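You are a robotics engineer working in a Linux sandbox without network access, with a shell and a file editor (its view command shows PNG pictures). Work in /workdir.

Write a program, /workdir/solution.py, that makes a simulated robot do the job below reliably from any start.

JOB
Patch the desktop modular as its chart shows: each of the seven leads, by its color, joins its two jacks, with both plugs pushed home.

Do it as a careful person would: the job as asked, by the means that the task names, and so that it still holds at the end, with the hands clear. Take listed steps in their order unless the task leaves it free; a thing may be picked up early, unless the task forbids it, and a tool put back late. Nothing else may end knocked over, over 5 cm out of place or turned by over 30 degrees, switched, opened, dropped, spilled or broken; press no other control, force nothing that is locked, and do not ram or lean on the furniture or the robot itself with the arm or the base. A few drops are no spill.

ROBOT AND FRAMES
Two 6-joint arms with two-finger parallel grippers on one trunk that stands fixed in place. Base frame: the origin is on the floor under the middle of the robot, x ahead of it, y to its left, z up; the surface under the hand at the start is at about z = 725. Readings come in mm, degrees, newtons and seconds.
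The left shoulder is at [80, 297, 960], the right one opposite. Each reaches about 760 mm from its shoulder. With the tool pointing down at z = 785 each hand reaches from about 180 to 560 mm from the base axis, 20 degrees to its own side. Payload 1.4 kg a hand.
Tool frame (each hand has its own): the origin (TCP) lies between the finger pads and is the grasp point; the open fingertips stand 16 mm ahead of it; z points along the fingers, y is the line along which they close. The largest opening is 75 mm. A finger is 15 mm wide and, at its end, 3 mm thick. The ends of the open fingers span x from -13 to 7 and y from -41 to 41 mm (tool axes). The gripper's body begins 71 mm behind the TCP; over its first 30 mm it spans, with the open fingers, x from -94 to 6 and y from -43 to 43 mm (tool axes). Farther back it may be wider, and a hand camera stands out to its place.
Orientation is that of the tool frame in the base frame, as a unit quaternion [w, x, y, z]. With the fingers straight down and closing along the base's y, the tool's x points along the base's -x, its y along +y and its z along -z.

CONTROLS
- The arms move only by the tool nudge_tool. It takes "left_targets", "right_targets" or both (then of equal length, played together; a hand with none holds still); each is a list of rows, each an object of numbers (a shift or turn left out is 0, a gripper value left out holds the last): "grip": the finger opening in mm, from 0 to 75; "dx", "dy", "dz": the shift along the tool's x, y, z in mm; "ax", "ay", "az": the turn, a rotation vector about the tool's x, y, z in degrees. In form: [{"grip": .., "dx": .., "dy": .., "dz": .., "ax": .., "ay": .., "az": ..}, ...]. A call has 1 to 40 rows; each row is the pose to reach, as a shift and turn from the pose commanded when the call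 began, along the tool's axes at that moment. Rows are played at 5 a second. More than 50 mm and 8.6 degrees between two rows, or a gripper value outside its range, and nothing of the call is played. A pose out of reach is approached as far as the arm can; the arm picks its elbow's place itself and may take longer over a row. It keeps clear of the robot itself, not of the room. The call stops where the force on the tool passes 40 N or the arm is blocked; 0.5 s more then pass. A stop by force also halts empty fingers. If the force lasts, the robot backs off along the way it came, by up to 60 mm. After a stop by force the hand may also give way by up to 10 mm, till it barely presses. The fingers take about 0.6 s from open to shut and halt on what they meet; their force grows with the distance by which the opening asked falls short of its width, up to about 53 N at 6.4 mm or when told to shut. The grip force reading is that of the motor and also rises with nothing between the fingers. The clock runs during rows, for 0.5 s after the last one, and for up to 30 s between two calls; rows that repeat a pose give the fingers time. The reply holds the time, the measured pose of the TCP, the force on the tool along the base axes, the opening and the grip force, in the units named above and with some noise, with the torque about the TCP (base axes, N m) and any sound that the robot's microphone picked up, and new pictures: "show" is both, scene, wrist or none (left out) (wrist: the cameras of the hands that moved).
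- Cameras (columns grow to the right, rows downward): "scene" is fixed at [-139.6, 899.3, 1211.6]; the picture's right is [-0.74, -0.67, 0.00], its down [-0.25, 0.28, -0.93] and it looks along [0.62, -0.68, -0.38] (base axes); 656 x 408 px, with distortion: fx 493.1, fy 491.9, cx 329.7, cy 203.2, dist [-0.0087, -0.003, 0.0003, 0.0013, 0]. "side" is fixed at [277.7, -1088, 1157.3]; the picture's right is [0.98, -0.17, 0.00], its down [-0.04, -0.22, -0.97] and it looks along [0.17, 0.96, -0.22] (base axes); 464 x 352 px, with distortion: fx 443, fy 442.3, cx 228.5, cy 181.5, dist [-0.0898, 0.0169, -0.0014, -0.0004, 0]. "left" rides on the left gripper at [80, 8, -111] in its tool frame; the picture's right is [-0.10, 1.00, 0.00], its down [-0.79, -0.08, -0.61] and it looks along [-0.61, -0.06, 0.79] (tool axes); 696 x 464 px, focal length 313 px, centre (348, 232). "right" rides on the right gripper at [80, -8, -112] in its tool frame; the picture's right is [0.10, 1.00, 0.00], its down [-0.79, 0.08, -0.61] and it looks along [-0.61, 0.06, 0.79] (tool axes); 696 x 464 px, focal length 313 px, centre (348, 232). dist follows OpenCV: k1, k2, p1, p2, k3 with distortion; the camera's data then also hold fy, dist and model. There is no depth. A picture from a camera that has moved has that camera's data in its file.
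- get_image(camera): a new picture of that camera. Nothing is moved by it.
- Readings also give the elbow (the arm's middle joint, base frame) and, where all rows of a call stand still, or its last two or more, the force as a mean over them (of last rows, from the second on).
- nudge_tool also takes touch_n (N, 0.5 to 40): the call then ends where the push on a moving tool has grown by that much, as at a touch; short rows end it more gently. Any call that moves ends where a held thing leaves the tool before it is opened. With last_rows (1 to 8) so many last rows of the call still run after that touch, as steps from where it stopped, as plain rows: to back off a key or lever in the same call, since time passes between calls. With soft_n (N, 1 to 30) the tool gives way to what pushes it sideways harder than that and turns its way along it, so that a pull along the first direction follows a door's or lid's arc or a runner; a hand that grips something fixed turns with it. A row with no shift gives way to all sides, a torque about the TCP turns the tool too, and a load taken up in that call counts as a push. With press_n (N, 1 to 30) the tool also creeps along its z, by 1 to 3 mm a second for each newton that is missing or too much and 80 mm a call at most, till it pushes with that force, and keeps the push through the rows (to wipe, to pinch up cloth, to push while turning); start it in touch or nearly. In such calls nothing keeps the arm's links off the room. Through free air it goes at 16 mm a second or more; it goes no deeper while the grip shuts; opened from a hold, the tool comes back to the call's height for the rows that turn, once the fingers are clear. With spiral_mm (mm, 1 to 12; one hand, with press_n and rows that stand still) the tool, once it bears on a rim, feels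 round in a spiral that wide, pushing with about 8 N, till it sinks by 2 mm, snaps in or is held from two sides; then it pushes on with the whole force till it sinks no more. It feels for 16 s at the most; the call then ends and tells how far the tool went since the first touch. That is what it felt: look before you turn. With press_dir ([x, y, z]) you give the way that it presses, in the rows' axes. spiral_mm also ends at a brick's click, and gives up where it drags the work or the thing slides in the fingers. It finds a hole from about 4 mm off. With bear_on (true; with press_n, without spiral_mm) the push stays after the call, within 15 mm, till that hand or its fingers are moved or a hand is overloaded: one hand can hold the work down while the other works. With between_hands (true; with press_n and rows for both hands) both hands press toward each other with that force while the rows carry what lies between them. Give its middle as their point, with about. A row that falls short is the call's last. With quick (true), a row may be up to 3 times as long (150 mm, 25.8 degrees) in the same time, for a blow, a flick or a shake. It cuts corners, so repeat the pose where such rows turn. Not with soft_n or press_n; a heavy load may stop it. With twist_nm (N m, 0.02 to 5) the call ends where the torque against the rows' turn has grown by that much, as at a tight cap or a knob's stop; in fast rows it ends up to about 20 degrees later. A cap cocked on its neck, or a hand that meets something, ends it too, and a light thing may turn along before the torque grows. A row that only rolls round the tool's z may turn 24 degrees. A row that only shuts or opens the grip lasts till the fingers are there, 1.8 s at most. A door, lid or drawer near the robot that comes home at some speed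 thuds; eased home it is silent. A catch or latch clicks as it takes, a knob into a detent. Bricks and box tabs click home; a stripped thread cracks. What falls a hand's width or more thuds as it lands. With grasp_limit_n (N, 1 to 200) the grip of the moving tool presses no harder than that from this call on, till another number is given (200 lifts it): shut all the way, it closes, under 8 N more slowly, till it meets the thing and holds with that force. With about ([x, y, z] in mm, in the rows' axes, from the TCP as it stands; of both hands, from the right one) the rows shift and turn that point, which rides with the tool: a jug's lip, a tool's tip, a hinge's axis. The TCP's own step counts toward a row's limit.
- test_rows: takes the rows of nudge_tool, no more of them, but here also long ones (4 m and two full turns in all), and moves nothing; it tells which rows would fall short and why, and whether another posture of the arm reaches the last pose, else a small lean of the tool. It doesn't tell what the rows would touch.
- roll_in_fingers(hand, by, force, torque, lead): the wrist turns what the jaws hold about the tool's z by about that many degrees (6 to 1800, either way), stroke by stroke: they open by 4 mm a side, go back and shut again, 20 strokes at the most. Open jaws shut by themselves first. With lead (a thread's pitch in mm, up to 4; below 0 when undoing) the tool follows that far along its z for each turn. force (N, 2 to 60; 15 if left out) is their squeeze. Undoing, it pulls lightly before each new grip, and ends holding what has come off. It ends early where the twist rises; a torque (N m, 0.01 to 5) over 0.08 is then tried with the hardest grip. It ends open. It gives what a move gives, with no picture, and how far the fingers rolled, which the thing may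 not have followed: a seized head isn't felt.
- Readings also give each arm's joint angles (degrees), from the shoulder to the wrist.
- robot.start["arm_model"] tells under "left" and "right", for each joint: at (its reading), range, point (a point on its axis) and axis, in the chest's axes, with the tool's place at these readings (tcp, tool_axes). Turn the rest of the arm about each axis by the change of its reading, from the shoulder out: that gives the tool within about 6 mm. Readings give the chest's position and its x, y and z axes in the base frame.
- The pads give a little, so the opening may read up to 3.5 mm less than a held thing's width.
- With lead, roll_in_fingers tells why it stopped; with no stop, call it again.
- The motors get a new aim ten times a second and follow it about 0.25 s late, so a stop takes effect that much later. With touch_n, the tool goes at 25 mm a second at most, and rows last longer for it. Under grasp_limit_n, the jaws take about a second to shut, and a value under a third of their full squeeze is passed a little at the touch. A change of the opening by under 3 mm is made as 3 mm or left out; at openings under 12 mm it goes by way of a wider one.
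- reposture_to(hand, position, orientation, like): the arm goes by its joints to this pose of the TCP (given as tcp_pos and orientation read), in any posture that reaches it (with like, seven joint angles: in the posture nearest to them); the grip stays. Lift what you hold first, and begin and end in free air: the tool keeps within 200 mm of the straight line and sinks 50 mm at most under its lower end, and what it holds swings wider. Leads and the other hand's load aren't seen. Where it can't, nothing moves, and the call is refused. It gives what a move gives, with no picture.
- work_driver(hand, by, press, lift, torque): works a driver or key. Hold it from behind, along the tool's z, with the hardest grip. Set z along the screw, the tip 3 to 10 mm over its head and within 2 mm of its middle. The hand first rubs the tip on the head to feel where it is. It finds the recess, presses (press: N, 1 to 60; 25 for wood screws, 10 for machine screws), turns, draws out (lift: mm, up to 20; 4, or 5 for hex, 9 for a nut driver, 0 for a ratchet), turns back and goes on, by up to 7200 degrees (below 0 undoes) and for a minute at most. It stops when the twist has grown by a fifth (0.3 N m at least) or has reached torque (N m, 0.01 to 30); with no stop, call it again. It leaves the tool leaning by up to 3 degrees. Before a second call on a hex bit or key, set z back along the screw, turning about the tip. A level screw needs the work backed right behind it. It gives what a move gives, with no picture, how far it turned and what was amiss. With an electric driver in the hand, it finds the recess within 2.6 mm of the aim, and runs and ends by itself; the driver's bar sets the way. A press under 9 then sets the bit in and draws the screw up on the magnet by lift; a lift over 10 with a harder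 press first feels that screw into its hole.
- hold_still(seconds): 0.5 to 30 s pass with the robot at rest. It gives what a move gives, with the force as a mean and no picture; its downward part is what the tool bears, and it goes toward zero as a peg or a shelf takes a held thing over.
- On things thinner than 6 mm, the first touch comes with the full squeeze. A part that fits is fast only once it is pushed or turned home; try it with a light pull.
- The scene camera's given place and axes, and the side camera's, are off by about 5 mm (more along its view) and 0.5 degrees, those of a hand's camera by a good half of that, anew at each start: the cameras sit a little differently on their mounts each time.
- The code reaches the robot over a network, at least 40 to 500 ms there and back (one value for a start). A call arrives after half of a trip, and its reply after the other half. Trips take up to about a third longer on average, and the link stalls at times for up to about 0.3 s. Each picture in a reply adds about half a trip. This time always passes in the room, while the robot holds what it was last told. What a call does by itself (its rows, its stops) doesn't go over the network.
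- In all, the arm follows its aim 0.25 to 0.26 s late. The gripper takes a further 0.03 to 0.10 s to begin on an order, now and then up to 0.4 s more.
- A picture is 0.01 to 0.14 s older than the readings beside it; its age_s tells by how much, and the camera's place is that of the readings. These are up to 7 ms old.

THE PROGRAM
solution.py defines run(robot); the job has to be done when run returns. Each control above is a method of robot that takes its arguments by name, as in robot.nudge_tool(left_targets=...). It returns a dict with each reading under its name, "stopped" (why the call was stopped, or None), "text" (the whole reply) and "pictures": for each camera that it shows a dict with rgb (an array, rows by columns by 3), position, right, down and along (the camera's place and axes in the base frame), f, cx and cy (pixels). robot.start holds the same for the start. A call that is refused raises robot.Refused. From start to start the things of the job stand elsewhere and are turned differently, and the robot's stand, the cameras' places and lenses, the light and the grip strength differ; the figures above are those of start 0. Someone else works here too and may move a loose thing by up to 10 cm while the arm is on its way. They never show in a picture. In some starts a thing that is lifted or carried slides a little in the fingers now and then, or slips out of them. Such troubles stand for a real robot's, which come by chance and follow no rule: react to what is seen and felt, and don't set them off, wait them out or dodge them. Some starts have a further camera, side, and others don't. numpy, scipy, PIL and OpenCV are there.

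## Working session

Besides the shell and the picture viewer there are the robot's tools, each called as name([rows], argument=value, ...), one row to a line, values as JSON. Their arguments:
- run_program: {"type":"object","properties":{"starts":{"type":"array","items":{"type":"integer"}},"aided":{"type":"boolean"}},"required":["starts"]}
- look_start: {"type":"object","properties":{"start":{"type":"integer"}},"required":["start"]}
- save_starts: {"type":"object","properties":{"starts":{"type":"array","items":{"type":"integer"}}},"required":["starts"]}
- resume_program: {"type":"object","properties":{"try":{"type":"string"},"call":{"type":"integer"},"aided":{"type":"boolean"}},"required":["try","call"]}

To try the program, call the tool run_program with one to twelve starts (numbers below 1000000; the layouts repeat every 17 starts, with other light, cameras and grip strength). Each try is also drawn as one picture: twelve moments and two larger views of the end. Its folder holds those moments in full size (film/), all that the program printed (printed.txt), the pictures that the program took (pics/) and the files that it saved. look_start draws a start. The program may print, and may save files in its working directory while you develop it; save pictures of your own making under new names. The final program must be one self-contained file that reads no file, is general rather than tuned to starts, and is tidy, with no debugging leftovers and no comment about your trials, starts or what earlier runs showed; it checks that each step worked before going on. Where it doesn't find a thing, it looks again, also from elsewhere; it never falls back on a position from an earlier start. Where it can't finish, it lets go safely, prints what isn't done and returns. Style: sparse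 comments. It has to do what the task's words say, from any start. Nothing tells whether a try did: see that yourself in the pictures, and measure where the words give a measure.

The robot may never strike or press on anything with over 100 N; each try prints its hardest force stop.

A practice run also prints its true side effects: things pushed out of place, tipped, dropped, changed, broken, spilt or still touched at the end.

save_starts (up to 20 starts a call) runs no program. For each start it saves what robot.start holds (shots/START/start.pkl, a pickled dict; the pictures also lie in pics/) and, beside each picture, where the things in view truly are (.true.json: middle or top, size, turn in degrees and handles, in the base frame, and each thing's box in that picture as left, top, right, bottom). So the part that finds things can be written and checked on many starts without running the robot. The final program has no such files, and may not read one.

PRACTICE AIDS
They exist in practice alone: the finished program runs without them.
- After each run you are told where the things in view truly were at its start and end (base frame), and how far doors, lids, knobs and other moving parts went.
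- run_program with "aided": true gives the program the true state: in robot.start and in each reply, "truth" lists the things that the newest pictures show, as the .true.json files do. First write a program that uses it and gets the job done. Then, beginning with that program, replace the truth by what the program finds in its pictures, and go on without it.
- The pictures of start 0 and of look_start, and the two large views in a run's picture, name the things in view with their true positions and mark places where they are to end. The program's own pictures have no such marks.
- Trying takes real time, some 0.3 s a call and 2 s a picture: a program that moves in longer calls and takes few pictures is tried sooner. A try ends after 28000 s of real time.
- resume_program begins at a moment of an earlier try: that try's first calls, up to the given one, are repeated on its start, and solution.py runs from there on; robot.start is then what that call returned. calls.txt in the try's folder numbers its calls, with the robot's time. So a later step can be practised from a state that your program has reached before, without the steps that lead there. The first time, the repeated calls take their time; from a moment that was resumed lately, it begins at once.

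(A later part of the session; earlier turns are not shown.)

```bash
cd /workdir; cat src/40_patch.py src/50_run.py; cat dbg.py e12.py
```

```text
GRIP_OPEN = 26.0
GRIP_TILT = 35 * DEG
STEEPEST_GRIP = 41 * DEG
LOWEST_FINGER_POINT = np.array([5.0, 0, 16])
# The tip's depth beyond the jack's first spring, and the most that the collar of a plug at home seems to stand off.
CAUGHT_DEPTH = 12.0
HOME_WITHIN = 3.2
# Roll, pitch and yaw (degrees) of the sway that leads a tip into a jack's mouth.
SWAY = np.array([[4, -2, 0], [-4, 0, 2], [4, 1.5, 0], [-4, 0, -2], [0, 0, 0]])
# Force and tip-down nod (degrees), raised step by step while a plug binds in its jack.
EFFORTS = [(5, 0), (8, 2), (8, 4), (10, 4), (10, 6), (12.5, 5), (12.5, 8), (15, 6), (17.5, 8), (20, 5)]

# How a lying plug is taken: the fingers' tilt, how far behind the collar, and their turn against the plug.
Grip = namedtuple("Grip", "tilt back twist", defaults=(22.0, 0.0))


def grasp_pose(plug, grip):
    """The tool pose that takes a lying plug, with the fingertips just at the ground."""
    pitch = np.arcsin(plug.way[2])
    axes = tool_axes(plug.yaw + grip.twist, min(grip.tilt + max(pitch, pitch / 2), STEEPEST_GRIP))
    return Pose(axes, plug.at(-grip.back) - Z * 6.5 - axes @ LOWEST_FINGER_POINT)


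def hand_points(opening):
    """Points all over the outer faces of the fingers and the gripper's body, in the tool's frame."""
    heights = np.arange(16, -101, -5.0)
    fronts = np.interp(heights, [-50, -38, -26, 16], [-95, -65, -47, -8])
    widths = np.minimum(opening / 2 + 3 + 0.29 * (16 - heights), 43)
    return np.array([(x, side * width, z) for z, front, width in zip(heights, fronts, widths)
                     for x in np.linspace(front, 5, 8) for side in (-1, 0, 1)])


def swayed(pose, pivot, degrees):
    return Pose(turn(degrees * DEG), pivot) @ pose.shifted(-pivot)


def holds_plug(arm):
    return 9 < arm.width < 16


class Patcher(Bench):
    """Moves plugs from the table into jacks."""

    def clearance(self, pose, opening, jacks=()):
        """How far the hand stays from the case and from the plugs in these jacks."""
        points = (self.panel.inv() @ pose)(hand_points(opening))
        room = np.max([-points[:, 0], np.abs(points[:, 1]) - FACE_HALF[0] - 10, points[:, 2] - FACE_HALF[1]], axis=0).min()
        for jack in jacks:
            off = points - JACKS[jack]
            off[:, 0] -= np.clip(off[:, 0], BARREL[0] + 5, 0)
            room = min(room, np.linalg.norm(off, axis=1).min() - BARREL[2])
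        return room

    def roll_for(self, jack):
        """The lean that keeps the fingers off the plugs in the row above."""
        sides = [JACKS[other, 1] - JACKS[jack, 1] for other in self.seated if JACKS[other, 2] > JACKS[jack, 2]]
        return sum(np.sign(side) * (42 - abs(side)) * DEG for side in sides if abs(side) < PITCH)

    def grip_for(self, jack):
        """A leaning hand needs more tilt to pass under the case's edge."""
        return Grip(min(GRIP_TILT + 0.25 * abs(self.roll_for(jack)), STEEPEST_GRIP))

    def aimed(self, panel, jack, held, depth):
        """The tool pose that has the held plug's tip that deep in the jack."""
        side = unit(Y - held.way * held.way[1])
        axes = panel.R @ turn(X * self.roll_for(jack)) @ np.array([held.way, side, np.cross(held.way, side)])
        return Pose(axes, panel(JACKS[jack] + X * depth) - axes @ held.at(PIN[1]))

    @staticmethod
    def tip(arm, panel, jack, held):
        """The held plug's tip, measured from the jack's mouth."""
        return panel.inv()(arm.pose(held.at(PIN[1]))) - JACKS[jack]

    def ease_at_jack(self, arm, jack):
        """The degrees to spare in the arm's joints for plugging that jack."""
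        plug = Plug([0, 0, 0], X)
        held = plug.carried(grasp_pose(plug, self.grip_for(jack)).inv())
        poses = (self.aimed(self.panel, jack, held, 25), self.aimed(self.panel, jack, held, -25).shifted(Z * 80),
                 self.flat_grasp(self.panel, jack, -5, 0))
        return min(map(arm.slack, poses)) / DEG

    def ease_at_plug(self, arm, plug, grip):
        """The degrees to spare in the arm's joints, or the mm round the hand, for taking that plug."""
        grasp = grasp_pose(plug, grip)
        return min(arm.slack(grasp) / DEG, arm.slack(grasp.shifted(Z * 60)) / DEG,
                   *(self.clearance(grasp.shifted(Z * height), GRIP_OPEN, self.seated) for height in (0, 25, 50)))

    def hover(self, arm, colour, plug, grip):
        """Bring the open fingers over the plug, following it if it has moved; returns it as seen from there."""
        for _ in range(4):
            self.use(arm).travel(grasp_pose(plug, grip).shifted(Z * 50), 850, rest=3, grip=GRIP_OPEN)
            view = arm.look()
            seen = min(self.plugs_in(view, colour, [plug]), key=plug.distance, default=None)
            if seen is None:
                break
            log(' hover', view.n, colour, self.panel.inv()(seen.point), 'yaw', round(seen.yaw / DEG, 1), 'pitch', round(seen.way[2] / DEG, 1), 'moved', seen.point - plug.point, 'ease', self.ease_at_plug(arm, seen, grip))  #D
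            self.loose[colour] = distinct([seen] + self.loose[colour], 22)
            if self.ease_at_plug(arm, seen, grip) < -4:
                break
            if seen.distance(plug) < 20 and abs(wrap(seen.yaw - plug.yaw)) < 15 * DEG:
                return seen
            plug = seen
        raise Trouble(f"the {colour} plug is not where it was seen")

    def pick(self, arm, colour, plug, grip):
        """Grasp and lift the plug; returns its place in the tool's frame."""
        plug = self.hover(arm, colour, plug, grip)
        grasp = self.picked_at = grasp_pose(plug, grip)
        arm.move(grasp.shifted(Z * 16), step=12)
        arm.creep(grasp.shifted(Z * 11))
        arm.settle(grasp.shifted(Z * 6), tolerance=1.5, tries=4)
        log('  above', arm.pose.error_to(grasp)[:3], arm.force)  #D
        for height in (3, 0, -0.5):
            arm.creep(grasp.shifted(Z * height))
            if arm.pose.t[2] < grasp.t[2] + 1:
                break
        log('  down', arm.pose.error_to(grasp)[:3], arm.force)  #D
        arm.set_grip(0)
        self.grasps += 1
        log('  closed', arm.width, arm.pose.error_to(grasp)[:3], arm.force)  #D
        if not 3 < arm.width < 16:
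            raise Trouble(f"the fingers missed the {colour} plug")
        self.carrying, held = True, plug.carried(arm.pose.inv())
        arm.move(arm.pose.shifted(Z * 30), step=10, rest=0)
        return Plug(held.point * [1, 0, 1], held.way * [1, 0, 1])

    def local_panel(self, view):
        """The panel's pose as the arm's readings have it near the view's place."""
        camera = self.sight_panel(view)
        log('  local', bool(camera), camera and (view.pose @ camera.inv())(camera.t * [0, 1, 0]) - self.panel(camera.t * [0, 1, 0]))  #D
        return view.pose @ camera.inv() if camera else self.panel

    def check(self, arm, colour, grasped, trust):
        """The panel's pose and the plug's place in the fingers, seen afresh."""
        if not holds_plug(arm):
            raise Trouble(f"the {colour} plug has slipped in the fingers")
        view = arm.look()
        held = fit_held(view.from_pose(arm.mount), colour, grasped, trust)
        log('  held', view.n, arm.width, 'pred', grasped.at(-20), grasped.at(30), 'seen', held.at(-20), held.at(30))  #D
        return self.local_panel(view), held

    def approach(self, arm, panel, jack, held, depths):
        """Creep toward the jack, pausing where the tip strays from its axis."""
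        for depth in depths:
            for _ in range(3):
                arm.creep(self.aimed(panel, jack, held, depth))
                log('   creep', depth, self.tip(arm, panel, jack, held), arm.force)  #D
                if depth >= 0 or np.linalg.norm(self.tip(arm, panel, jack, held)[1:]) < 1.5 - 0.3 * depth:
                    break

    def insert(self, arm, colour, grasped, jack):
        """Carry the held plug to the jack and push it in far enough to stay there."""
        panel, start = self.panel, arm.pose
        above = self.aimed(panel, jack, grasped, -35)
        above = above.shifted(Z * (860 - above.t[2]))
        onward = start.moved(start.error_to(above) * 0.2)
        arm.move(onward.shifted(Z * (860 - onward.t[2])), above, self.aimed(panel, jack, grasped, -26), step=20, rest=2)
        panel, held = self.check(arm, colour, grasped, 3)
        for trust, *miss in ((3, 0, 0), (1, 0, 0), (3, 0, 1.5), (1, 0, -1.5), (3, 2, 0), (1, -2, 0)):
            if self.clearance(self.aimed(self.panel, jack, held, CAUGHT_DEPTH + 2), 13) < -2:
                raise Trouble(f"the {colour} plug has turned in the fingers")
            self.approach(arm, panel, jack, held, (-22, -18, -14, -10.5, -7.5))
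            before = self.tip(arm, panel, jack, held)  #D
            panel, held = self.check(arm, colour, grasped, trust)
            log('  NEAR', before, self.tip(arm, panel, jack, held))  #D
            if self.enter(arm, panel.shifted(panel.R @ np.r_[0, miss] + 0.4 * Z), jack, held):
                for _ in range(3):
                    self.push_in(arm, panel, jack, held, 15, CAUGHT_DEPTH + 2)
                    before = self.tip(arm, panel, jack, held)  #D
                    panel, held = self.check(arm, colour, grasped, trust)
                    log('  CAUGHT', before, self.tip(arm, panel, jack, held), (panel.R.T @ arm.pose.R @ held.way)[1:] / DEG)  #D
                    depth, *off = self.tip(arm, panel, jack, held)
                    if np.linalg.norm(off) > 3.5 or depth < 3:
                        break
                    if depth > CAUGHT_DEPTH:
                        return
            arm.relax()
            arm.move(self.aimed(panel, jack, held, -26), step=6)
        raise Trouble(f"the {colour} plug did not go into its jack")

    def enter(self, arm, panel, jack, held):
        """Set the tip gently on the jack and sway it into the mouth; tells whether it went in."""
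        ahead, mouth = panel.R[:, 0], panel(JACKS[jack])
        self.approach(arm, panel, jack, held, (-5, -2.5, 0))
        log('  TOUCH', self.tip(arm, panel, jack, held))  #D
        arm.push([arm.pose], ahead, arm.pose(held.at(PIN[1])), 3 * ahead)
        for force in (3, 4, 5, None):
            depth, *off = self.tip(arm, panel, jack, held)
            log('   press', force, self.tip(arm, panel, jack, held), arm.force)  #D
            if depth > 4.5 or np.linalg.norm(off) > 5 or not force:
                break
            goal = self.aimed(panel, jack, held, max(depth, 0) + 0.5)
            arm.push([swayed(goal, mouth, panel.R @ sway) for sway in SWAY], ahead, mouth, force * ahead)
        log('  ENTER', depth > 3.5 and np.linalg.norm(off) < 5, self.tip(arm, panel, jack, held))  #D
        return depth > 3.5 and np.linalg.norm(off) < 5

    def push_in(self, arm, panel, jack, held, most, enough=np.inf):
        """Push the held plug on, working it where it binds, until it is deep enough or snaps home."""
        ahead, mouth, snaps, effort, stuck = panel.R[:, 0], panel(JACKS[jack]), arm.snaps, 0, False
        for _ in range(30):
            depth, (force, nod) = self.tip(arm, panel, jack, held)[0], EFFORTS[effort]
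            goal = self.aimed(panel, jack, held, depth + 3 - 0.15 * force)
            while nod > 0 and self.clearance(self.panel @ panel.inv() @ swayed(goal, mouth, panel.R @ Y * nod), 13) < 1:
                nod -= 1
            sways = [(4, nod, 0), (-4, nod, 1.5), (4, nod / 2, -1.5), (-4, -1.5, 0)] * int(stuck) + [(0, 0, 0)]
            went = arm.push([swayed(goal, mouth, panel.R @ sway) for sway in sways], ahead, mouth, force * (ahead - 0.05 * Z))
            log('   home', force, nod, stuck, self.tip(arm, panel, jack, held), arm.force, panel.R.T @ goal.error_to(arm.pose)[3:] / DEG)  #D
            reached = self.tip(arm, panel, jack, held)[0]
            stuck = reached < depth + 1.2
            effort += stuck
            if not went or arm.snaps > snaps or reached - 0.2 * force > enough or effort == len(EFFORTS) or EFFORTS[effort][0] > most:
                break
        arm.relax()
        log('  HOME', arm.snaps > snaps, jack, force, self.tip(arm, panel, jack, held), arm.force)  #D
        if arm.snaps > snaps:
            self.snapped.add(jack)

    def let_go(self, arm, opening=GRIP_OPEN):
        self.carrying = False
        arm.set_grip(opening)

    def release(self, arm, jack):
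        self.let_go(arm, GRIP_OPEN - 4)
        pose, ahead = arm.pose, self.panel.R[:, 0]
        up = self.panel.R @ turn(X * self.roll_for(jack))[:, 2]
        arm.move(pose.shifted(20 * up - 14 * ahead), pose.shifted(70 * up - 35 * ahead), step=12, rest=0)

    def flat_grasp(self, panel, jack, gap, flatter):
        """A grasp of a plug that stands in its jack, with the fingers lying flat enough for a firm push."""
        roll, tilt = self.roll_for(jack), (58 if JACKS[jack, 2] > 0 else 50) + flatter
        return panel @ Pose(tool_axes(0, tilt * DEG, roll), JACKS[jack] + turn(X * roll) @ [-gap - 26, 0, 6])

    def push_home(self, arm, panel, jack, gap, attempt):
        """Grasp the plug anew and push it home; tells whether the fingers found it."""
        grasp = self.flat_grasp(panel, jack, gap, 2 * attempt)
        up, ahead = panel.R @ turn(X * self.roll_for(jack))[:, 2], panel.R[:, 0]
        arm.move(grasp.shifted(70 * up - 30 * ahead), grasp.shifted(16 * up - 4 * ahead), step=14, grip=GRIP_OPEN)
        arm.settle(grasp)
        arm.set_grip(0)
        self.grasps += 1
        log('  regrasp', arm.width, arm.pose.error_to(grasp)[:3], arm.force)  #D
        found = holds_plug(arm)
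        if found:
            self.push_in(arm, panel, jack, Plug(JACKS[jack] - X * gap, X).carried(arm.pose.inv() @ panel), 20)
        self.release(arm, jack)
        return found

    def gap(self, view, panel, jack):
        """How far the collar of that jack's plug stands from the panel, or None if it is not made out."""
        view = view.from_pose(panel.inv() @ view.pose)
        fits = [fit_plug(view, Plug(JACKS[jack] - X * gap, X), self.seated[jack],
                         lambda plug: np.r_[(plug.point[0] + gap) / 10, (plug.at(10) - JACKS[jack])[1:] / 0.7, plug.way[1:] / 0.03])
                for gap in (0, 6, 12, 18, 24)]
        plug, found = max(fits, key=lambda fit: sum(fit[1][part] for part in ("barrel", "front", "rear", "cone")))
        log(' GAP', view.n, self.seated[jack], jack, plug.point - JACKS[jack], Q(found), self.is_empty(view, jack))  #D
        return -plug.point[0] if found["barrel"] > 0.5 and found["front"] + found["rear"] + found["cone"] > 1.6 else None

    @staticmethod
    def is_empty(view, jack):
        return any(np.linalg.norm(dark_spots(view)[:, :2] - view.project(JACKS[jack]), axis=1) < 2.5)

    def inspect(self, arm, jack):
        """The gap of that jack's plug, or None if no view shows it, and the panel's pose there."""
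        panel, empty = self.panel, 0
        for back, aside, height, yaw, tilt in ((65, 0, 870, 0, 22), (75, 45, 875, -15, 30), (75, -45, 875, 15, 30), (80, 0, 870, 0, 32)):
            goal = self.facing(back, JACKS[jack, 1] + aside, height, yaw, tilt)
            if arm.slack(goal) < 0:
                continue
            self.use(arm).travel(goal, 860, rest=3, grip=60)
            view = arm.look()
            panel = self.local_panel(view)
            gap = self.gap(view, panel, jack)
            if gap is not None:
                return gap, panel
            empty += self.is_empty(view.from_pose(panel.inv() @ view.pose), jack)
        if empty:
            self.come_out(jack)
        return None, panel

    def come_out(self, jack):
        self.snapped.discard(jack)
        raise Trouble(f"the {self.seated.pop(jack)} plug has come out of its jack")

    def secure(self, arm, jack):
        """Push that jack's plug home, until it has been heard and is seen to be."""
        for attempt in range(5):
            gap, panel = self.inspect(arm, jack)
            if gap is not None and gap > HOME_WITHIN:
                self.snapped.discard(jack)
            if jack in self.snapped or gap is not None and gap < HOME_WITHIN / 2 and attempt > 1:
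                self.home.add(jack)
                return
            if attempt < 4 and not self.push_home(arm, panel, jack, 12 if gap is None else gap, attempt) and gap is None:
                self.come_out(jack)
        raise Trouble(f"a {self.seated[jack]} plug does not go home")

    def lay_down(self, arm, pose):
        """Lower the fingers from above that pose until they meet the ground, and let go."""
        arm.travel(pose.shifted(Z * 24), 840)
        for height in range(20, -5, -4):
            arm.creep(pose.shifted(Z * height))
            log('   lay', height, arm.pose.error_to(pose)[:3], arm.force)  #D
            if arm.pose.t[2] > pose.t[2] + height + 4.5:
                break
        arm.relax()
        self.let_go(arm)
        arm.move(arm.pose.shifted(Z * 60), step=15)

    def free_place(self, colour, plug, giver, grip, taker):
        """A clear spot near the plug, within its cord's reach, that suits both arms; as the plug would lie there."""
        anchors = [self.panel(JACKS[jack]) for jack in self.seated if self.seated[jack] == colour]
        middle = np.clip(plug.point[1], -60, 60) if giver is not taker else plug.point[1]
        views = [self.look_down(np.array([self.panel.t[0] - back, middle, 0])) for back in (110, 190)]
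        footprint = np.array([(x, y, 0) for x in np.arange(-60, 41, 2.5) for y in np.arange(-30, 31, 2.5)])
        options = []
        for back, aside, view in product(range(70, 230, 10), range(-200, 201, 20), filter(None, views)):
            place = Plug([self.panel.t[0] - back, middle + aside, self.table + 7], X)
            pixels = view.project(place.point + footprint)
            if view.sees(pixels).all() and self.panel.inv()(place.point)[0] < -80:
                colours = sample(view.smooth, pixels)
                shades = colours / (colours.sum(1, keepdims=True) + 30)
                clutter = np.percentile(np.linalg.norm(shades - np.median(shades, axis=0), axis=1), 98)
                strain = sum(max(np.linalg.norm(place.point - anchor) - 230, 0) for anchor in anchors)
                options.append((clutter * 20 + place.distance(plug) / 300 + strain / 20, place))
        for cost, place in sorted(options, key=lambda option: option[0]):
            turned = [Plug(place.point, heading(yaw * DEG)) for yaw in (-40, 0, 40)]
            if self.ease_at_plug(giver, place, grip) > 0 and all(self.ease_at_plug(taker, other, Grip(GRIP_TILT)) > 5 for other in turned):
                log(' place', place.point, self.panel.inv()(place.point), cost)  #D
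                return place
        raise Trouble("there is no free spot that both arms reach")

    def relay(self, colour, plug, taker):
        """Lay the plug where the taker can grasp it well."""
        def merit(way):
            arm, grip = way
            awkward = abs(grip.tilt - GRIP_TILT) / (10 * DEG) + (grip.back - 22) / 3 + abs(grip.twist) / (8 * DEG)
            return min(self.ease_at_plug(arm, plug, grip), 10) - awkward + 0.5 * (arm is taker)

        grips = [Grip(tilt * DEG, back, twist * DEG) for tilt, back, twist in product((10, 22, 35, 41), (22, 33), (-15, 0, 15))]
        arm, grip = max(product(self.arms, grips), key=merit)
        log(' relay', arm.side, grip.tilt / DEG, grip.back, grip.twist / DEG, self.ease_at_plug(arm, plug, grip))  #D
        if self.ease_at_plug(arm, plug, grip) < -4:
            raise Trouble(f"no arm reaches the {colour} plug")
        place = self.free_place(colour, plug, arm, grip, taker)
        self.pick(arm, colour, plug, grip)
        self.lay_down(arm, grasp_pose(place, grip._replace(twist=0)))
        self.loose[colour] = [place] + [other for other in self.loose[colour] if other.distance(plug) > 22]

    def patch(self, colour, jacks):
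        """Put one loose plug of that colour into one of these jacks, or bring it nearer to that."""
        plugs = self.find_plugs(colour)
        plugs.sort(key=lambda plug: abs(self.panel.inv()(plug.point)[1] - JACKS[jacks, 1].mean()))
        plug = plugs[self.setbacks[colour] // 2 % len(plugs)]
        spans = {jack: max(np.linalg.norm(self.panel(JACKS[jack])[:2] - other.point[:2]) for other in plugs) for jack in jacks}
        jack = max(jacks, key=lambda jack: spans[jack] if spans[jack] < 290 else -spans[jack])
        ways = {(arm, grip): min(self.ease_at_jack(arm, jack), self.ease_at_plug(arm, plug, grip) - 2 * index, 20)
                for arm in self.arms for index, grip in enumerate((self.grip_for(jack), Grip(STEEPEST_GRIP)))}
        arm, grip = way = max(ways, key=lambda way: ways[way] + 5 * (way[0] is self.active and ways[way] > 0))
        log('PATCH', round(max(a.reply.get('clock', 0) for a in self.arms)), colour, jack, arm.side, self.panel.inv()(plug.point), round(plug.yaw / DEG), [round(r) for r in ways.values()], 'roll', round(self.roll_for(jack) / DEG))  #D
        if ways[way] <= 0:
            self.relay(colour, plug, self.arm_for(jack))
            return
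        self.insert(arm, colour, self.pick(arm, colour, plug, grip), jack)
        self.loose[colour] = [other for other in plugs if other is not plug] or [plug]
        self.seated[jack] = colour
        self.release(arm, jack)
        self.secure(arm, jack)

    def arm_for(self, jack):
        return max(self.arms, key=lambda arm: min(self.ease_at_jack(arm, jack), 15) + 3 * (arm is self.active))

    def recover(self):
        """Lay a held plug back where it was taken, and raise the open hand."""
        arm = self.active
        try:
            arm.relax()
            if self.carrying and arm.width > 3:
                arm.move(arm.pose.shifted(-30 * self.panel.R[:, 0]), step=10)
                self.lay_down(arm, self.picked_at)
        except Trouble as trouble:
            print(trouble)
        self.let_go(arm)
        arm.play(arm.route([arm.pose.shifted(Z * max(10, 860 - arm.pose.t[2]) - 20 * self.panel.R[:, 0])], 15)[1:])

    def next_lead(self):
        """The colour to do next and its jacks that are not done, or None.

        A plug in the upper row is in the way of the jack below it, so that one comes first."""
        jacks = {}
        for jack, colour in self.chart.items():
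            if jack not in self.home and self.setbacks[colour] < 8:
                jacks.setdefault(colour, []).append(jack)

        def empty(jack):
            return jack in self.chart and jack not in self.seated

        def urgency(colour):
            hinders = any(empty(jack) and empty(jack + 9) and self.chart[jack + 9] != colour for jack in jacks[colour])
            frees = any(empty(jack) and empty(jack - 9) for jack in jacks[colour])
            places = [abs(self.panel.inv()(plug.point)[1]) for plug in self.loose[colour]]
            return self.setbacks[colour] // 4, hinders, colour not in self.seated.values(), not frees, min(places, default=500)

        return min(jacks.items(), key=lambda item: urgency(item[0]), default=None)

    def review(self):
        """Look over all plugs once more; those that do not seem home are no longer counted as such."""
        gaps = {jack: [] for jack in self.home}
        for across in (-140, -50, 50, 140):
            goal = self.facing(75, across, 880, 0, 26)
            arm = self.use(max(self.arms, key=lambda arm: min(arm.slack(goal), 5 * DEG) + DEG * (arm is self.active)))
            arm.travel(goal, rest=3, grip=75)
            view = arm.look()
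            panel = self.local_panel(view)
            for jack in gaps:
                gap = self.gap(view, panel, jack) if abs(JACKS[jack, 1] - across) < 100 else None
                gaps[jack] += [] if gap is None else [gap]
        log('REVIEW', {jack: np.round(seen, 1).tolist() for jack, seen in gaps.items()})  #D
        self.home = {jack for jack, seen in gaps.items() if seen and np.median(seen) < HOME_WITHIN}

    def work(self):
        self.chart = self.prepare()
        reviewed = None
        for _ in range(100):
            colour, jacks = self.next_lead() or (None, [])
            seated = [jack for jack in jacks if jack in self.seated]
            try:
                if seated:
                    self.secure(self.arm_for(seated[0]), seated[0])
                elif jacks:
                    self.patch(colour, jacks)
                elif reviewed != self.grasps:
                    reviewed = self.grasps
                    self.review()
                else:
                    return
            except (Trouble, self.robot.Refused) as trouble:
                log('TROUBLE', trouble)  #D
                self.setbacks[colour] += 1
                self.recover()

    def finish(self):
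        """Let go, put the hand aside and tell what is not done."""
        try:
            if self.carrying:
                self.recover()
            self.park(self.active)
        except (Trouble, self.robot.Refused) as trouble:
            print(trouble)
        if not self.chart:
            print("not done: no lead is patched")
        for jack, colour in self.chart.items():
            if jack not in self.home:
                print(f"not done: no {colour} plug is home in jack {jack % 9 + 1} of the {'upper' if jack < 9 else 'lower'} row")
def run(robot):
    job = Patcher(robot)
    try:
        job.work()
    except (Trouble, robot.Refused) as trouble:
        print(trouble)
    finally:
        job.finish()
import pickle,time,traceback
np.set_printoptions(precision=2,suppress=True,linewidth=220)
_LOG=open('log.txt','a')
def log(*a):
    print(*a,file=_LOG,flush=True)
VIEWS=[]
_look=Arm.look
def look(self):
    v=_look(self); v.n=len(VIEWS)
    VIEWS.append(dict(rgb=np.round(v.rgb/self.gains).astype(np.uint8),gains=self.gains,side=self.side,q=v.q,read=(v.read.R,v.read.t),pose=(v.pose.R,v.pose.t),tool=(self.pose.R,self.pose.t),width=self.width,f=v.f))
    pickle.dump(VIEWS[-1],open('view%03d.pkl'%v.n,'wb')); VIEWS[-1]=None
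    return v
Arm.look=look
import os
START=int(os.getcwd().split('start')[-1].split('_')[0]) if 'start' in os.getcwd() else -1
_note=Arm.note
def note(self,reply):
    _note(self,reply)
    extra=[l for l in reply.get('text','').split('\n') if l and ('out of reach' in l or not l.startswith(('left','right','chest','clock','stops so','truth')))]
    if extra and reply.get('clock',0)>0: log('   !!',reply.get('clock'),self.side,self.reading.t,self.force,extra)
Arm.note=note
def Q(q): return ' '.join(f'{k[0]}{x:.1f}' for k,x in q.items())
_play=Arm.play
_J=open('joints.txt','a')
def play(self,aims,grip=None,**k):
    import sys
    q0,a0=self.q,(self.q*np.nan if self.aim is None else self.aim)
    r=_play(self,aims,grip,**k)
    print(sys._getframe(1).f_code.co_name,self.side,len(VIEWS),*np.round(np.r_[q0,a0,aims[-1],self.q]/DEG,3),file=_J,flush=True)
    return r
Arm.play=play
def run(robot):
    J=Patcher(robot)
    try:
        try: J.work()
        except Trouble as t: log('GAVE UP',t)
        J.finish()
        print(len(J.seated),len(J.home),dict(J.setbacks))
    except Exception: log(traceback.format_exc()); print('crash')
```

```bash
cd /workdir; cat src/10_panel.py src/12_colour.py src/14_chart.py; cat sm.py st.py sv.py lib.py; python3 sm.py 022
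```

```text
# Panel frame: x into the case, y to the left, z up. Jacks 0-8 are the upper row from the left, 9-17 the lower.
PITCH = 48.0
JACKS = np.array([[0, (4 - column) * PITCH + 9 * row, 21 * row] for row in (1, -1) for column in range(9)])
PANEL_Z = 780.0
FACE_HALF = np.array([216.0, 56.0])


def dark_spots(view):
    """Centres and diameters of compact dark spots on a lighter ground."""
    gray = cv2.GaussianBlur(view.gray, (0, 0), 0.7)
    ratio = gray / (cv2.morphologyEx(gray, cv2.MORPH_CLOSE, np.ones((31, 31), np.uint8)) + 1)
    labels, _ = ndimage.label(ndimage.binary_fill_holes(ratio < 0.6))
    spots = []
    for index, box in enumerate(ndimage.find_objects(labels), 1):
        box = tuple(slice(max(s.start - 2, 0), s.stop + 2) for s in box)
        blob = labels[box] == index
        if not 25 <= blob.sum() <= 1200:
            continue
        axes = np.linalg.eigvalsh(np.cov(np.nonzero(blob), bias=True))
        if axes[0] < 0.2 * axes[1] or blob.sum() < 0.95 * 4 * np.pi * np.sqrt(axes.prod()):
            continue
        weight = np.clip((0.85 - ratio[box]) / 0.5, 0, 1) * ndimage.binary_dilation(blob)
        weight[ndimage.binary_erosion(blob)] = 1
        row, column = ndimage.center_of_mass(weight)
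        spots.append((column + box[1].start, row + box[0].start, 2 * np.sqrt(blob.sum() / np.pi)))
    return np.array(spots).reshape(-1, 3)


def find_jack_grid(view):
    """Camera pose in the panel's frame from the pattern of empty jacks, and the jacks that were seen."""
    spots = dark_spots(view)
    rays = view.rays(spots[:, :2])
    ahead = rays[:, 0] > 0.3
    spots, flat = spots[ahead], rays[ahead] / rays[ahead, :1]
    best = (None, np.zeros(len(JACKS), bool))
    for a in range(len(spots)):
        for b in range(len(spots)):
            step = flat[a] - flat[b]
            spacing = np.linalg.norm(spots[a, :2] - spots[b, :2]) / spots[[a, b], 2].mean()
            if abs(step[2]) >= 0.35 * step[1] or not 2.4 < spacing < 5:
                continue
            for first in (11, 12, 13, 14):
                guess = Pose(view.pose.R, JACKS[first] - flat[a] * PITCH / step[1])
                pose, points, pixels = guess, JACKS[first:first + 2], spots[[a, b], :2]
                for reach in (60, 110, 170, 500, 500):
                    pose, _ = fit_camera(view, guess, points, pixels, (100.0, 6 * DEG))
                    gaps = np.linalg.norm(view.project(JACKS, pose)[:, None] - spots[:, :2], axis=2)
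                    near = np.linalg.norm(JACKS - JACKS[first] + Y * PITCH / 2, axis=1) < reach
                    seen = near & (gaps.min(1) < (5 if reach < 500 else 2.5))
                    points, pixels = JACKS[seen], spots[gaps.argmin(1)[seen], :2]
                    if seen.sum() < 3:
                        break
                else:
                    if seen.sum() > best[1].sum():
                        best = (fit_camera(view, guess, points, pixels, (100.0, 6 * DEG), 0.3)[0], seen)
                    if seen.sum() >= 17:
                        return best
                if seen.sum() < 3:
                    break
    return best


class PanelPrint:
    """The panel's jacks and lettering as first seen, for finding the panel again behind plugs and cords."""

    SCALE = 1.5
    HALF = np.array([17, 11])

    def __init__(self, view, pose):
        self.patches = []
        face = self.flatten(view, pose, 0)
        centres = [jack[1:] + [0, rise] for jack in JACKS for rise in (0, 16)]
        centres += [np.array([y, 48.0]) for y in np.arange(-4, 4.5, 0.5) * PITCH]
        for centre in centres:
            at = np.round((centre + FACE_HALF + 8) * self.SCALE).astype(int)
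            patch = self.window(face, at, 0)
            if patch.std() > 0.05 and np.percentile(patch, 70) > 0.85:
                self.patches.append((at, patch.copy()))

    def flatten(self, view, pose, margin):
        half = FACE_HALF + 8 + margin / self.SCALE
        ys, zs = (np.arange(2 * h * self.SCALE + 1) / self.SCALE - h for h in half)
        grid = np.stack(np.broadcast_arrays(0.0, ys[None], zs[:, None]), -1)
        face = cv2.GaussianBlur(sample(view.gray, view.project(grid, pose), cv2.BORDER_CONSTANT), (0, 0), 0.9)
        return (face + 8) / (cv2.morphologyEx(face, cv2.MORPH_CLOSE, np.ones((29, 29), np.uint8)) + 8)

    def window(self, face, at, margin):
        low, high = at - self.HALF, at + self.HALF + 1 + 2 * margin
        return face[low[1]:high[1], low[0]:high[0]]

    def scores(self, view, pose, margin):
        face = self.flatten(view, pose, margin)
        face += np.random.default_rng(0).normal(0, 0.01, face.shape).astype(np.float32)
        return [cv2.matchTemplate(self.window(face, at, margin), patch, cv2.TM_CCOEFF_NORMED)
                for at, patch in self.patches]

    def matches(self, view, pose, scores, least):
        points, found = [], []
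        for (at, _), score in zip(self.patches, scores):
            row, column = np.unravel_index(score.argmax(), score.shape)
            if score[row, column] < least or not 0 < min(row, column) <= max(row, column) < len(score) - 1:
                continue
            fine = [(a - c) / (2 * (a - 2 * b + c) - 1e-6)
                    for a, b, c in (score[row, column - 1:column + 2], score[row - 1:row + 2, column])]
            points.append(np.r_[0, at / self.SCALE - FACE_HALF - 8])
            found.append(points[-1] + np.r_[0, (np.array([column, row]) + fine - len(score) // 2) / self.SCALE])
        return np.array(points).reshape(-1, 3), view.project(np.array(found).reshape(-1, 3), pose)

    def locate(self, view, guess, search=25.0):
        """Camera pose in the panel's frame and the number of letterings that confirm it, or None."""
        margin, slack = int(search * self.SCALE), 10
        scores = self.scores(view, guess, margin)
        spread = np.ones((slack + 1, slack + 1), np.uint8)
        votes = sum(cv2.dilate(np.maximum(s - 0.65, 0) ** 2, spread) for s in scores)
        row, column = np.unravel_index(cv2.GaussianBlur(votes, (0, 0), 3).argmax(), votes.shape)
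        guess = guess.shifted(-np.array([0, column - margin, row - margin]) / self.SCALE)
        pose = guess
        for margin, least, tolerance in ((slack + 4, 0.72, 1.5), (5, 0.78, 0.6), (3, 0.8, 0.3)):
            points, pixels = self.matches(view, pose, self.scores(view, pose, margin), least)
            if len(points) < 5:
                return None
            pose, miss = fit_camera(view, guess, points, pixels, (20.0, 2 * DEG), tolerance)
        good = miss < 0.8
        lettering = good & (np.linalg.norm(points[:, None] - JACKS, axis=2).min(1) > 5)
        return (pose, lettering.sum()) if good.sum() >= 6 and lettering.sum() > 0.3 * good.sum() else None
PANEL_TINT = np.array([1.13, 1.0, 0.81])
# Hue (degrees) and its tolerance, least saturation.
COLOURS = {"red": (1, 11, 0.55), "orange": (25, 10, 0.66), "yellow": (48, 10, 0.66), "green": (128, 32, 0.33),
           "blue": (220, 20, 0.42), "purple": (285, 35, 0.33), "white": None}


def ramp(value, zero, one):
    return np.clip((value - zero) / (one - zero), 0, 1)


def hsv(rgb):
    return np.moveaxis(cv2.cvtColor(np.float32(rgb).reshape(1, -1, 3), cv2.COLOR_RGB2HSV).reshape(rgb.shape), -1, 0)


def likeness(rgb, colour, light):
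    """How well each pixel passes for a lead of that colour, 0 to 1. White must be as bright as light."""
    hue, saturation, value = hsv(rgb)
    if COLOURS[colour] is None:
        return ramp(saturation, 0.30, 0.20) * ramp(value, 0.75 * light, light)
    middle, tolerance, least = COLOURS[colour]
    # Where red is overexposed, the warm colours look yellower and paler.
    glare = ramp(rgb[..., 0], 235, 248)
    drift = glare * (7 if colour in ("orange", "yellow") else 0)
    off = np.abs((hue - middle - drift + 180) % 360 - 180) - drift
    return ramp(off, tolerance + 3, tolerance - 3) * ramp(saturation + 0.08 * glare, least - 0.07, least + 0.07) * ramp(value, 25, 50)


def tint_of(rgb, colour):
    """How much more of a lead's colour each pixel has than the panel would. White counts as bluish."""
    pure = cv2.cvtColor(np.float32([[[(COLOURS[colour] or (215,))[0], 1, 1]]]), cv2.COLOR_HSV2RGB)[0, 0]
    way = unit(pure - pure.mean())
    return rgb @ np.float32(way - PANEL_TINT @ way / PANEL_TINT.sum())


def hue_doubts(hue):
    """How far the hue is from that of each colour, in tolerances."""
    return {name: np.abs(wrap((hue - shade[0]) * DEG)) / ((shade[1] + 16) * DEG) for name, shade in COLOURS.items() if shade}


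def white_balance(view, camera):
    """Gains that give the panel, seen from that camera pose, its usual tint. Red is left as it is."""
    points = np.array([[0, y, z] for y in np.arange(-200, 201, 8) for z in (-40, -8, 0, 8)])
    pixels = view.project(points, camera)
    colours = sample(view.rgb, pixels[view.sees(pixels)])
    tint = np.median(colours[colours.sum(1) >= np.median(colours.sum(1))], axis=0)
    return PANEL_TINT / PANEL_TINT[0] * tint[0] / tint
def dark_quadrilaterals(view):
    """Corners of wide dark fields on a light ground: top left, top right, bottom right, bottom left."""
    pale = cv2.medianBlur(np.clip(view.rgb.min(axis=2), 0, 255).astype(np.uint8), 5)
    for level in np.arange(0.75, 0.3, -0.05) * np.percentile(pale, 97):
        dark = cv2.morphologyEx((pale < level).astype(np.uint8), cv2.MORPH_OPEN, np.ones((3, 3), np.uint8))
        for contour in cv2.findContours(dark, cv2.RETR_LIST, cv2.CHAIN_APPROX_NONE)[0]:
            hull = cv2.convexHull(contour)
            if not 5000 < cv2.contourArea(hull) < 60000:
                continue
            corners = cv2.approxPolyDP(hull, 0.02 * cv2.arcLength(hull, True), True)[:, 0]
            if len(corners) == 4:
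                rays = view.rays(corners)
                order = np.argsort(-np.arctan2(rays[:, 1], rays[:, 0])).reshape(2, 2)
                (top_left, low_left), (top_right, low_right) = (pair[np.argsort(-rays[pair, 2])] for pair in order)
                yield corners[[top_left, top_right, low_right, low_left]].astype(np.float32)


def chart_dots(view, corners):
    """Hue, saturation and value at each jack of the drawing, relative to the chart's white."""
    size, border = np.array([432, 120]), 12
    warp = cv2.getPerspectiveTransform(corners, np.float32([(0, 0), (1, 0), (1, 1), (0, 1)] * size + border))
    drawing = cv2.warpPerspective(view.rgb, warp, tuple((size + 2 * border).tolist()))
    drawing /= np.percentile(drawing[4 - border:], 70, axis=(0, 1)) + 1
    radius = np.hypot(*np.mgrid[-12:13, -12:13])
    ring, ground = (radius > 4) & (radius < 7.5), (radius > 9.5) & (radius < 12)
    roundness = cv2.filter2D(drawing.max(axis=2), -1, ring / ring.sum() - ground / ground.sum())
    dots = []
    for column, row in (border + size * [0.5, 0.595] - JACKS[:, 1:] * [1.01, 1.3]).astype(int):
        down, right = np.divmod(roundness[row - 5:row + 6, column - 7:column + 8].argmax(), 15)
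        dots.append(drawing[row + down - 6:row + down - 3, column + right - 8:column + right - 5].mean(axis=(0, 1)))
    return hsv(np.array(dots))


def read_chart(view):
    """The two jacks of each colour in the chart's drawing of the panel, or None."""
    names = 2 * list(COLOURS) + ["free"] * (len(JACKS) - 2 * len(COLOURS))
    for corners in dark_quadrilaterals(view):
        hue, saturation, value = chart_dots(view, corners)
        tinted = ramp(saturation, 0.25, 0.45) * ramp(value, 0.25, 0.4)
        doubt = {name: 1 - tinted + off ** 2 for name, off in hue_doubts(hue).items()}
        doubt.update(white=tinted + ramp(value, 0.9, 0.55), free=tinted + ramp(value, 0.55, 0.9))
        doubt = np.array([doubt[name] for name in names])
        slots, jacks = linear_sum_assignment(doubt)
        if doubt[slots, jacks].max() < 0.8:
            return {name: sorted(int(jack) for slot, jack in zip(slots, jacks) if names[slot] == name) for name in COLOURS}
    return None
import sys,re,glob
# compact per-plug summary of a run's logs; -a shows the uneventful plugs too
ALL='-a' in sys.argv
def vec(s): return [float(x) for x in s.split()]
def out(line):
    plain=re.fullmatch(r'.*: h\d+ w12\.\d( x)? in p c[\d.]+ g1?\d\.\d R S\d+ g-?[012]\.\d',line)
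    if line and (ALL or not plain): print(line[:700])
    return bool(plain)
for f in sorted(glob.glob(f'/workdir/runs/{sys.argv[1]}*/log.txt')):
    print('==',f.split('/')[-2]); line=''; rev=False; n=0
    L=open(f).read().split('\n')
    for i,l in enumerate(L):
        w=l.split()
        if not w: continue
        if l.startswith('PATCH'):
            n+=out(line)
            m=re.search(r'\[ *(\S+) +(\S+) +(\S+?) *\] (\S+) \[(.*)\] roll (\S+)',l)
            line=f'{w[1]} {w[2]} j{w[3]} {w[4][0]} ({float(m[1]):.0f},{float(m[2]):.0f},{float(m[3]):.0f} {m[4]}°)'+(f' r{m[6]}' if m[6]!='0' else '')+':'
        elif l.startswith(' hover'): line+=f' h{w[1]}'
        elif l.startswith('  closed'): line+=f' w{w[1]}'
        elif l.startswith('  search'): line+=' srch'
        elif l.startswith('  ENTER'): line+=' in' if w[1]=='True' else ' x'
        elif l.startswith('  CAUGHT'): line+=' c%.0f'%vec(re.findall(r'\[(.*?)\]',l)[1])[0]
        elif l.startswith('  HOME'): line+=' S%.0f'%float(w[3]) if w[1]=='True' else ' p'
        elif l.startswith('  regrasp'): line+=' R' if 9<float(w[1])<16 else f' R!{w[1]}'
        elif l.startswith(' GAP'):
            j=i
            while j<len(L) and L[j].startswith((' GAP','  local','   short')): j+=1
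            if j<len(L) and L[j].startswith('REVIEW') and sum(x.startswith('  local') for x in L[i:j])<4: continue
            g=-float(re.search(r'\[ *(\S+)',l)[1]); q={x[0]:float(x[1:]) for x in w[-7:-1]}
            line+=f' g{g:.1f}' if q['b']>.5 and q['f']+q['r']+q['c']>1.6 else f' g?{w[1]}'
        elif l.startswith('  local') and w[1]=='False': line+=' NOPANEL'
        elif l.startswith(' place'): line+=' RELAY'
        elif l.startswith('   short'): line+=' short%.0f'%float(w[2])
        elif l.startswith('TROUBLE') or l.startswith('GAVE'): line+=' !! '+l.strip()[8:70]
        elif l.startswith('   !!') and 'stopped' in l: line+=' STOP('+('force' if 'force on' in l else 'blocked' if 'blocked' in l else 'left' if 'left the tool' in l else l[l.index('stopped'):][:90])+')'
        elif l.startswith('   !!') and 'out of reach' in l: line+=' REACH'
        elif l.startswith('   !!') and 'anchor' in l: line+=' ANCHOR'
        elif l.startswith('   !!') and 'snap' not in l: line+=' '+l[l.rindex('['):].strip()
        elif l.startswith('REVIEW'):
            n+=out(line); d=eval(l[7:]); line='REVIEW '+str({k:v for k,v in d.items() if not v or max(v)>1.5})+f' of {len(d)}'
        elif l.startswith(('Trace','  File')) or 'Error' in l: print(l.strip()[:150])
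    n+=out(line); print(n,'plain')
import sys,re,glob,numpy as np
np.set_printoptions(precision=1,suppress=True,linewidth=200)
def vec(l): return [np.array(x.split(),float) for x in re.findall(r'\[([-0-9. e+]+)\]',l)]
def picks(pat):
  R=[]
  for f in sorted(glob.glob(f'/workdir/runs/{pat}*/log.txt')):
    cur=None
    for l in open(f):
        w=l.split()
        if l.startswith('PATCH'): cur=dict(run=f.split('/')[-2].replace('start',''),colour=w[2],jack=int(w[3]),side=w[4],fits=[],enter=[],near=[],held=[],ein=[],caught=[]); R.append(cur)
        if cur is None: continue
        if l.startswith(' hover'): cur['z']=vec(l)[0][2]; cur['h']=w[1]; cur['pitch']=float(w[w.index('pitch')+1])
        if l.startswith('  closed'): cur['err']=vec(l)[0]; cur['w']=float(w[1])
        if l.startswith('  fit'): cur['fits'].append(np.r_[vec(l)[0],float(w[-1])])
        if l.startswith('  held'): cur['held'].append(int(w[1]))
        if l.startswith('  ENTER'): cur['enter'].append(w[1]=='True'); cur['ein'].append(vec(l)[0])
        if l.startswith('  CAUGHT'): cur['caught'].append(vec(l)[1])
  return [r for r in R if r['enter']]
if __name__=='__main__':
  R=picks(sys.argv[1]); print(len(R),'first-try',np.mean([r['enter'][0] for r in R]))
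  for run in sorted({r['run'] for r in R}):
    for side in ('left','right'):
        S=[r for r in R if r['run']==run and r['side']==side]
        if not S: continue
        F=np.array([r['fits'][1] for r in S]); E=np.array([r['err'] for r in S]); C=np.array([r['caught'][-1] for r in S if r['caught']]).reshape(-1,3)
        print(run,side[0],len(S),'fit',np.median(F,0),'sd',F.std(0)[:3],'minlift',F[:,2].min(),'z',np.median([r['z'] for r in S]).round(1),'err',np.median(E,0),'caught',np.median(C,0)[1:] if len(C) else '', 'miss',sum(not r['enter'][0] for r in S))
# sv.py cols scale [x0 y0 w h] run:n ...  -> v/a.png
from lib import *
a=sys.argv[1:]; cols,k=int(a[0]),float(a[1]); a=a[2:]; box=None
if ':' not in a[0]: box=list(map(int,a[:4])); a=a[4:]
ims=[]
for spec in a:
    run,ns=spec.split(':')
    for n in ns.split(','):
        im=bgr(loadview(run.replace('_','_start'),int(n)))
        if box: im=im[box[1]:box[1]+box[3],box[0]:box[0]+box[2]]
        im=cv2.resize(im,None,fx=k,fy=k,interpolation=cv2.INTER_CUBIC); cv2.putText(im,f'{run}:{n}',(4,14),0,.5,(0,255,0)); ims.append(im)
while len(ims)%cols: ims.append(ims[0]*0)
cv2.imwrite('v/a.png',np.vstack([np.hstack(ims[i:i+cols]) for i in range(0,len(ims),cols)]))
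import glob,pickle,time,sys,json
for f in sorted(glob.glob('/workdir/src/*.py')): exec(compile(open(f).read(),f,'exec'))
np.set_printoptions(precision=2,suppress=True,linewidth=200)
from montage import montage
def mkview(d):
    v=View(dict(rgb=d['rgb'],f=d['f'],cx=348,cy=232,right=X,down=Y,along=Z,position=[0,0,0]),np.array(d.get('gains',[1.,1,1]))/d.get('gains',[1.])[0]); v.pose=Pose(*d['pose']); v.d=d
    return v
def loadview(run,n): return mkview(pickle.load(open(f'/workdir/runs/{run}/view{n:03d}.pkl','rb')))
def bgr(v): return np.clip(v.rgb[...,::-1],0,255).astype(np.uint8).copy()
def draw(im,v,p,col=(0,255,255),k=1,off=(0,0)):
    pts=v.project(p.outline(v.pose.t)[0])
    for q in pts: cv2.circle(im,tuple(np.round(((q-off+.5)*k-.5)*16).astype(int)),8,col,-1,cv2.LINE_AA,4)
def log(*a): print(*a)
== 022_start212
REVIEW {1: [2.6], 6: [1.6, 1.2]} of 14
14 plain
== 022_start213
305 red j0 l (-109,404,-40 0°): h33 w12.3 STOP(left) in p !! the red plug has slipped in the fingers
392 red j0 l (31,233,-15 -5°): RELAY !! the red plug is not where it was seen
452 red j0 l (-110,440,-36 49°): h63 w12.4 x x x x x x !! the red plug did not go into its jack
702 red j0 l (-104,444,-35 55°): h82 w0.0 !! the fingers missed the red plug
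825 purple j16 r (-78,-237,-44 -48°): h91 w12.6 x x x in p c22 x x !! the purple plug did not go into its jack
1004 purple j16 r (-81,-238,-40 -53°): h101 w12.8 in p c19 x x x x in p c9 !! the purple plug did not go into its jack
1222 purple j16 r (-81,-238,-41 -55°): h112 w12.6 x x x in p c26 x in p c19 !! the purple plug did not go into its jack
1514 yellow j13 r (-77,-342,-37 1°) r-12: RELAY h132 w12.4
1566 yellow j13 l (-81,-82,-48 31°) r-12: h135 w12.3 in p c14 g?139 g29.2 R!0.0 g?141 g?142 g?143 g?144 !! the yellow plug has come out of its jack
1674 yellow j13 l (-33,-7,-48 5°) r-12: h147 w0.0 !! the fingers missed the yellow plug
1714 yellow j13 l (-109,-336,-39 -77°) r-12: h150 w12.6 x x x x x x !! the yellow plug did not go into its jack
1897 yellow j13 l (-112,-337,-36 -76°) r-12: h160 w12.6 x x x x x x !! the yellow plug did not go into its jack
2066 green j12 l (-96,257,-44 0°): h169 w12.3 in p c16 g13.6 R S10 g1.2 REACH !! no loose blue plug was found REACH REACH !! no loose blue plug was found REACH REACH !! no loose blue plug was found REACH REACH !! no loose blue plug was found REACH
2902 red j0 l (27,227,-11 1°): !! no arm reaches the red plug
2950 red j0 l (36,231,-16 1°): !! no arm reaches the red plug
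2997 red j0 l (-163,362,-40 86°): h306 w12.3 x x x x x x !! the red plug did not go into its jack
3272 red j0 l (-166,364,-31 79°): h326 w12.6 x x x in p c17 g12.5 R S12 g1.4
3451 red j11 l (-31,205,-45 19°) r24: h336 w3.8 NOPANEL STOP(force) STOP(force) STOP(force) STOP(force) STOP(force) STOP(force) STOP(force) STOP(force) NOPANEL STOP(force) STOP(force) x !! the red plug has slipped in the fingers REACH !! no loose blue plug was found REACH REACH !! no loose blue plug was found REACH REACH !! no loose blue plug was found REACH REACH !! no loose blue plug was found REACH NOPANEL NOPANEL NOPANEL NOPANEL
REVIEW {0: [], 1: [], 2: [], 5: [], 6: [], 9: [], 12: [], 13: [], 14: [], 16: [], 17: []} of 11 NOPANEL g?399 NOPANEL g?400 NOPANEL g?401 NOPANEL g?402 NOPANEL g?403 NOPANEL g?404 NOPANEL g?405 NOPANEL g?406 NOPANEL g?407 NOPANEL g?408 NOPANEL g?409 NOPANEL g?410 NOPANEL g?411 NOPANEL g?412 NOPANEL g?413 NOPANEL g?414 NOPANEL g?415 NOPANEL g?416 NOPANEL g?417 NOPANEL g?418 NOPANEL g?419 NOPANEL g?420 NOPANEL g?421 NOPANEL g?422 NOPANEL g?423 NOPANEL g?424 NOPANEL g?425 NOPANEL g?426 NOPANEL g?427 NOPANEL g?428 NOPANEL g?429 NOPANEL g?430 NOPANEL g?431 NOPANEL g?432 NOPANEL g?433 NOPANEL g?434 NOPANEL g?435 NOPANEL g?436 NOPANEL g?437
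9 plain
== 022_start214
730 purple j16 l (-66,-191,-36 -29°): h82 w12.5 in p c20 x x in p c19 x x !! the purple plug did not go into its jack
REVIEW {} of 14
14 plain
== 022_start215
706 purple j5 r (-128,-206,-40 1°): h75 w12.5 x x x in p c16 g13.6 R S10 g-0.1
1087 yellow j13 l (-143,-357,-34 0°) r-12: RELAY h108 w12.2
REVIEW {} of 14
13 plain
== 022_start216
934 white j17 r (-93,-320,-39 -49°): h96 w12.5 NOPANEL in p c19 g12.5 R S12 g0.5
REVIEW {} of 14
13 plain
== 022_start217
REVIEW {5: [1.8, 2.1], 13: [1.8, 1.7], 16: [1.8]} of 14
14 plain
== 022_start218
1018 white j17 r (-79,-273,-34 -42°): h96 w12.5 in p NOPANEL c14 g13.0 R S10 g0.7
REVIEW {} of 14
13 plain
== 022_start219
1130 white j17 r (-61,-280,-34 -35°): h96 w12.2 x in p NOPANEL c15 g14.5 R S10 g1.1
REVIEW {} of 14
13 plain
== 022_start220
REVIEW {} of 14
14 plain
```

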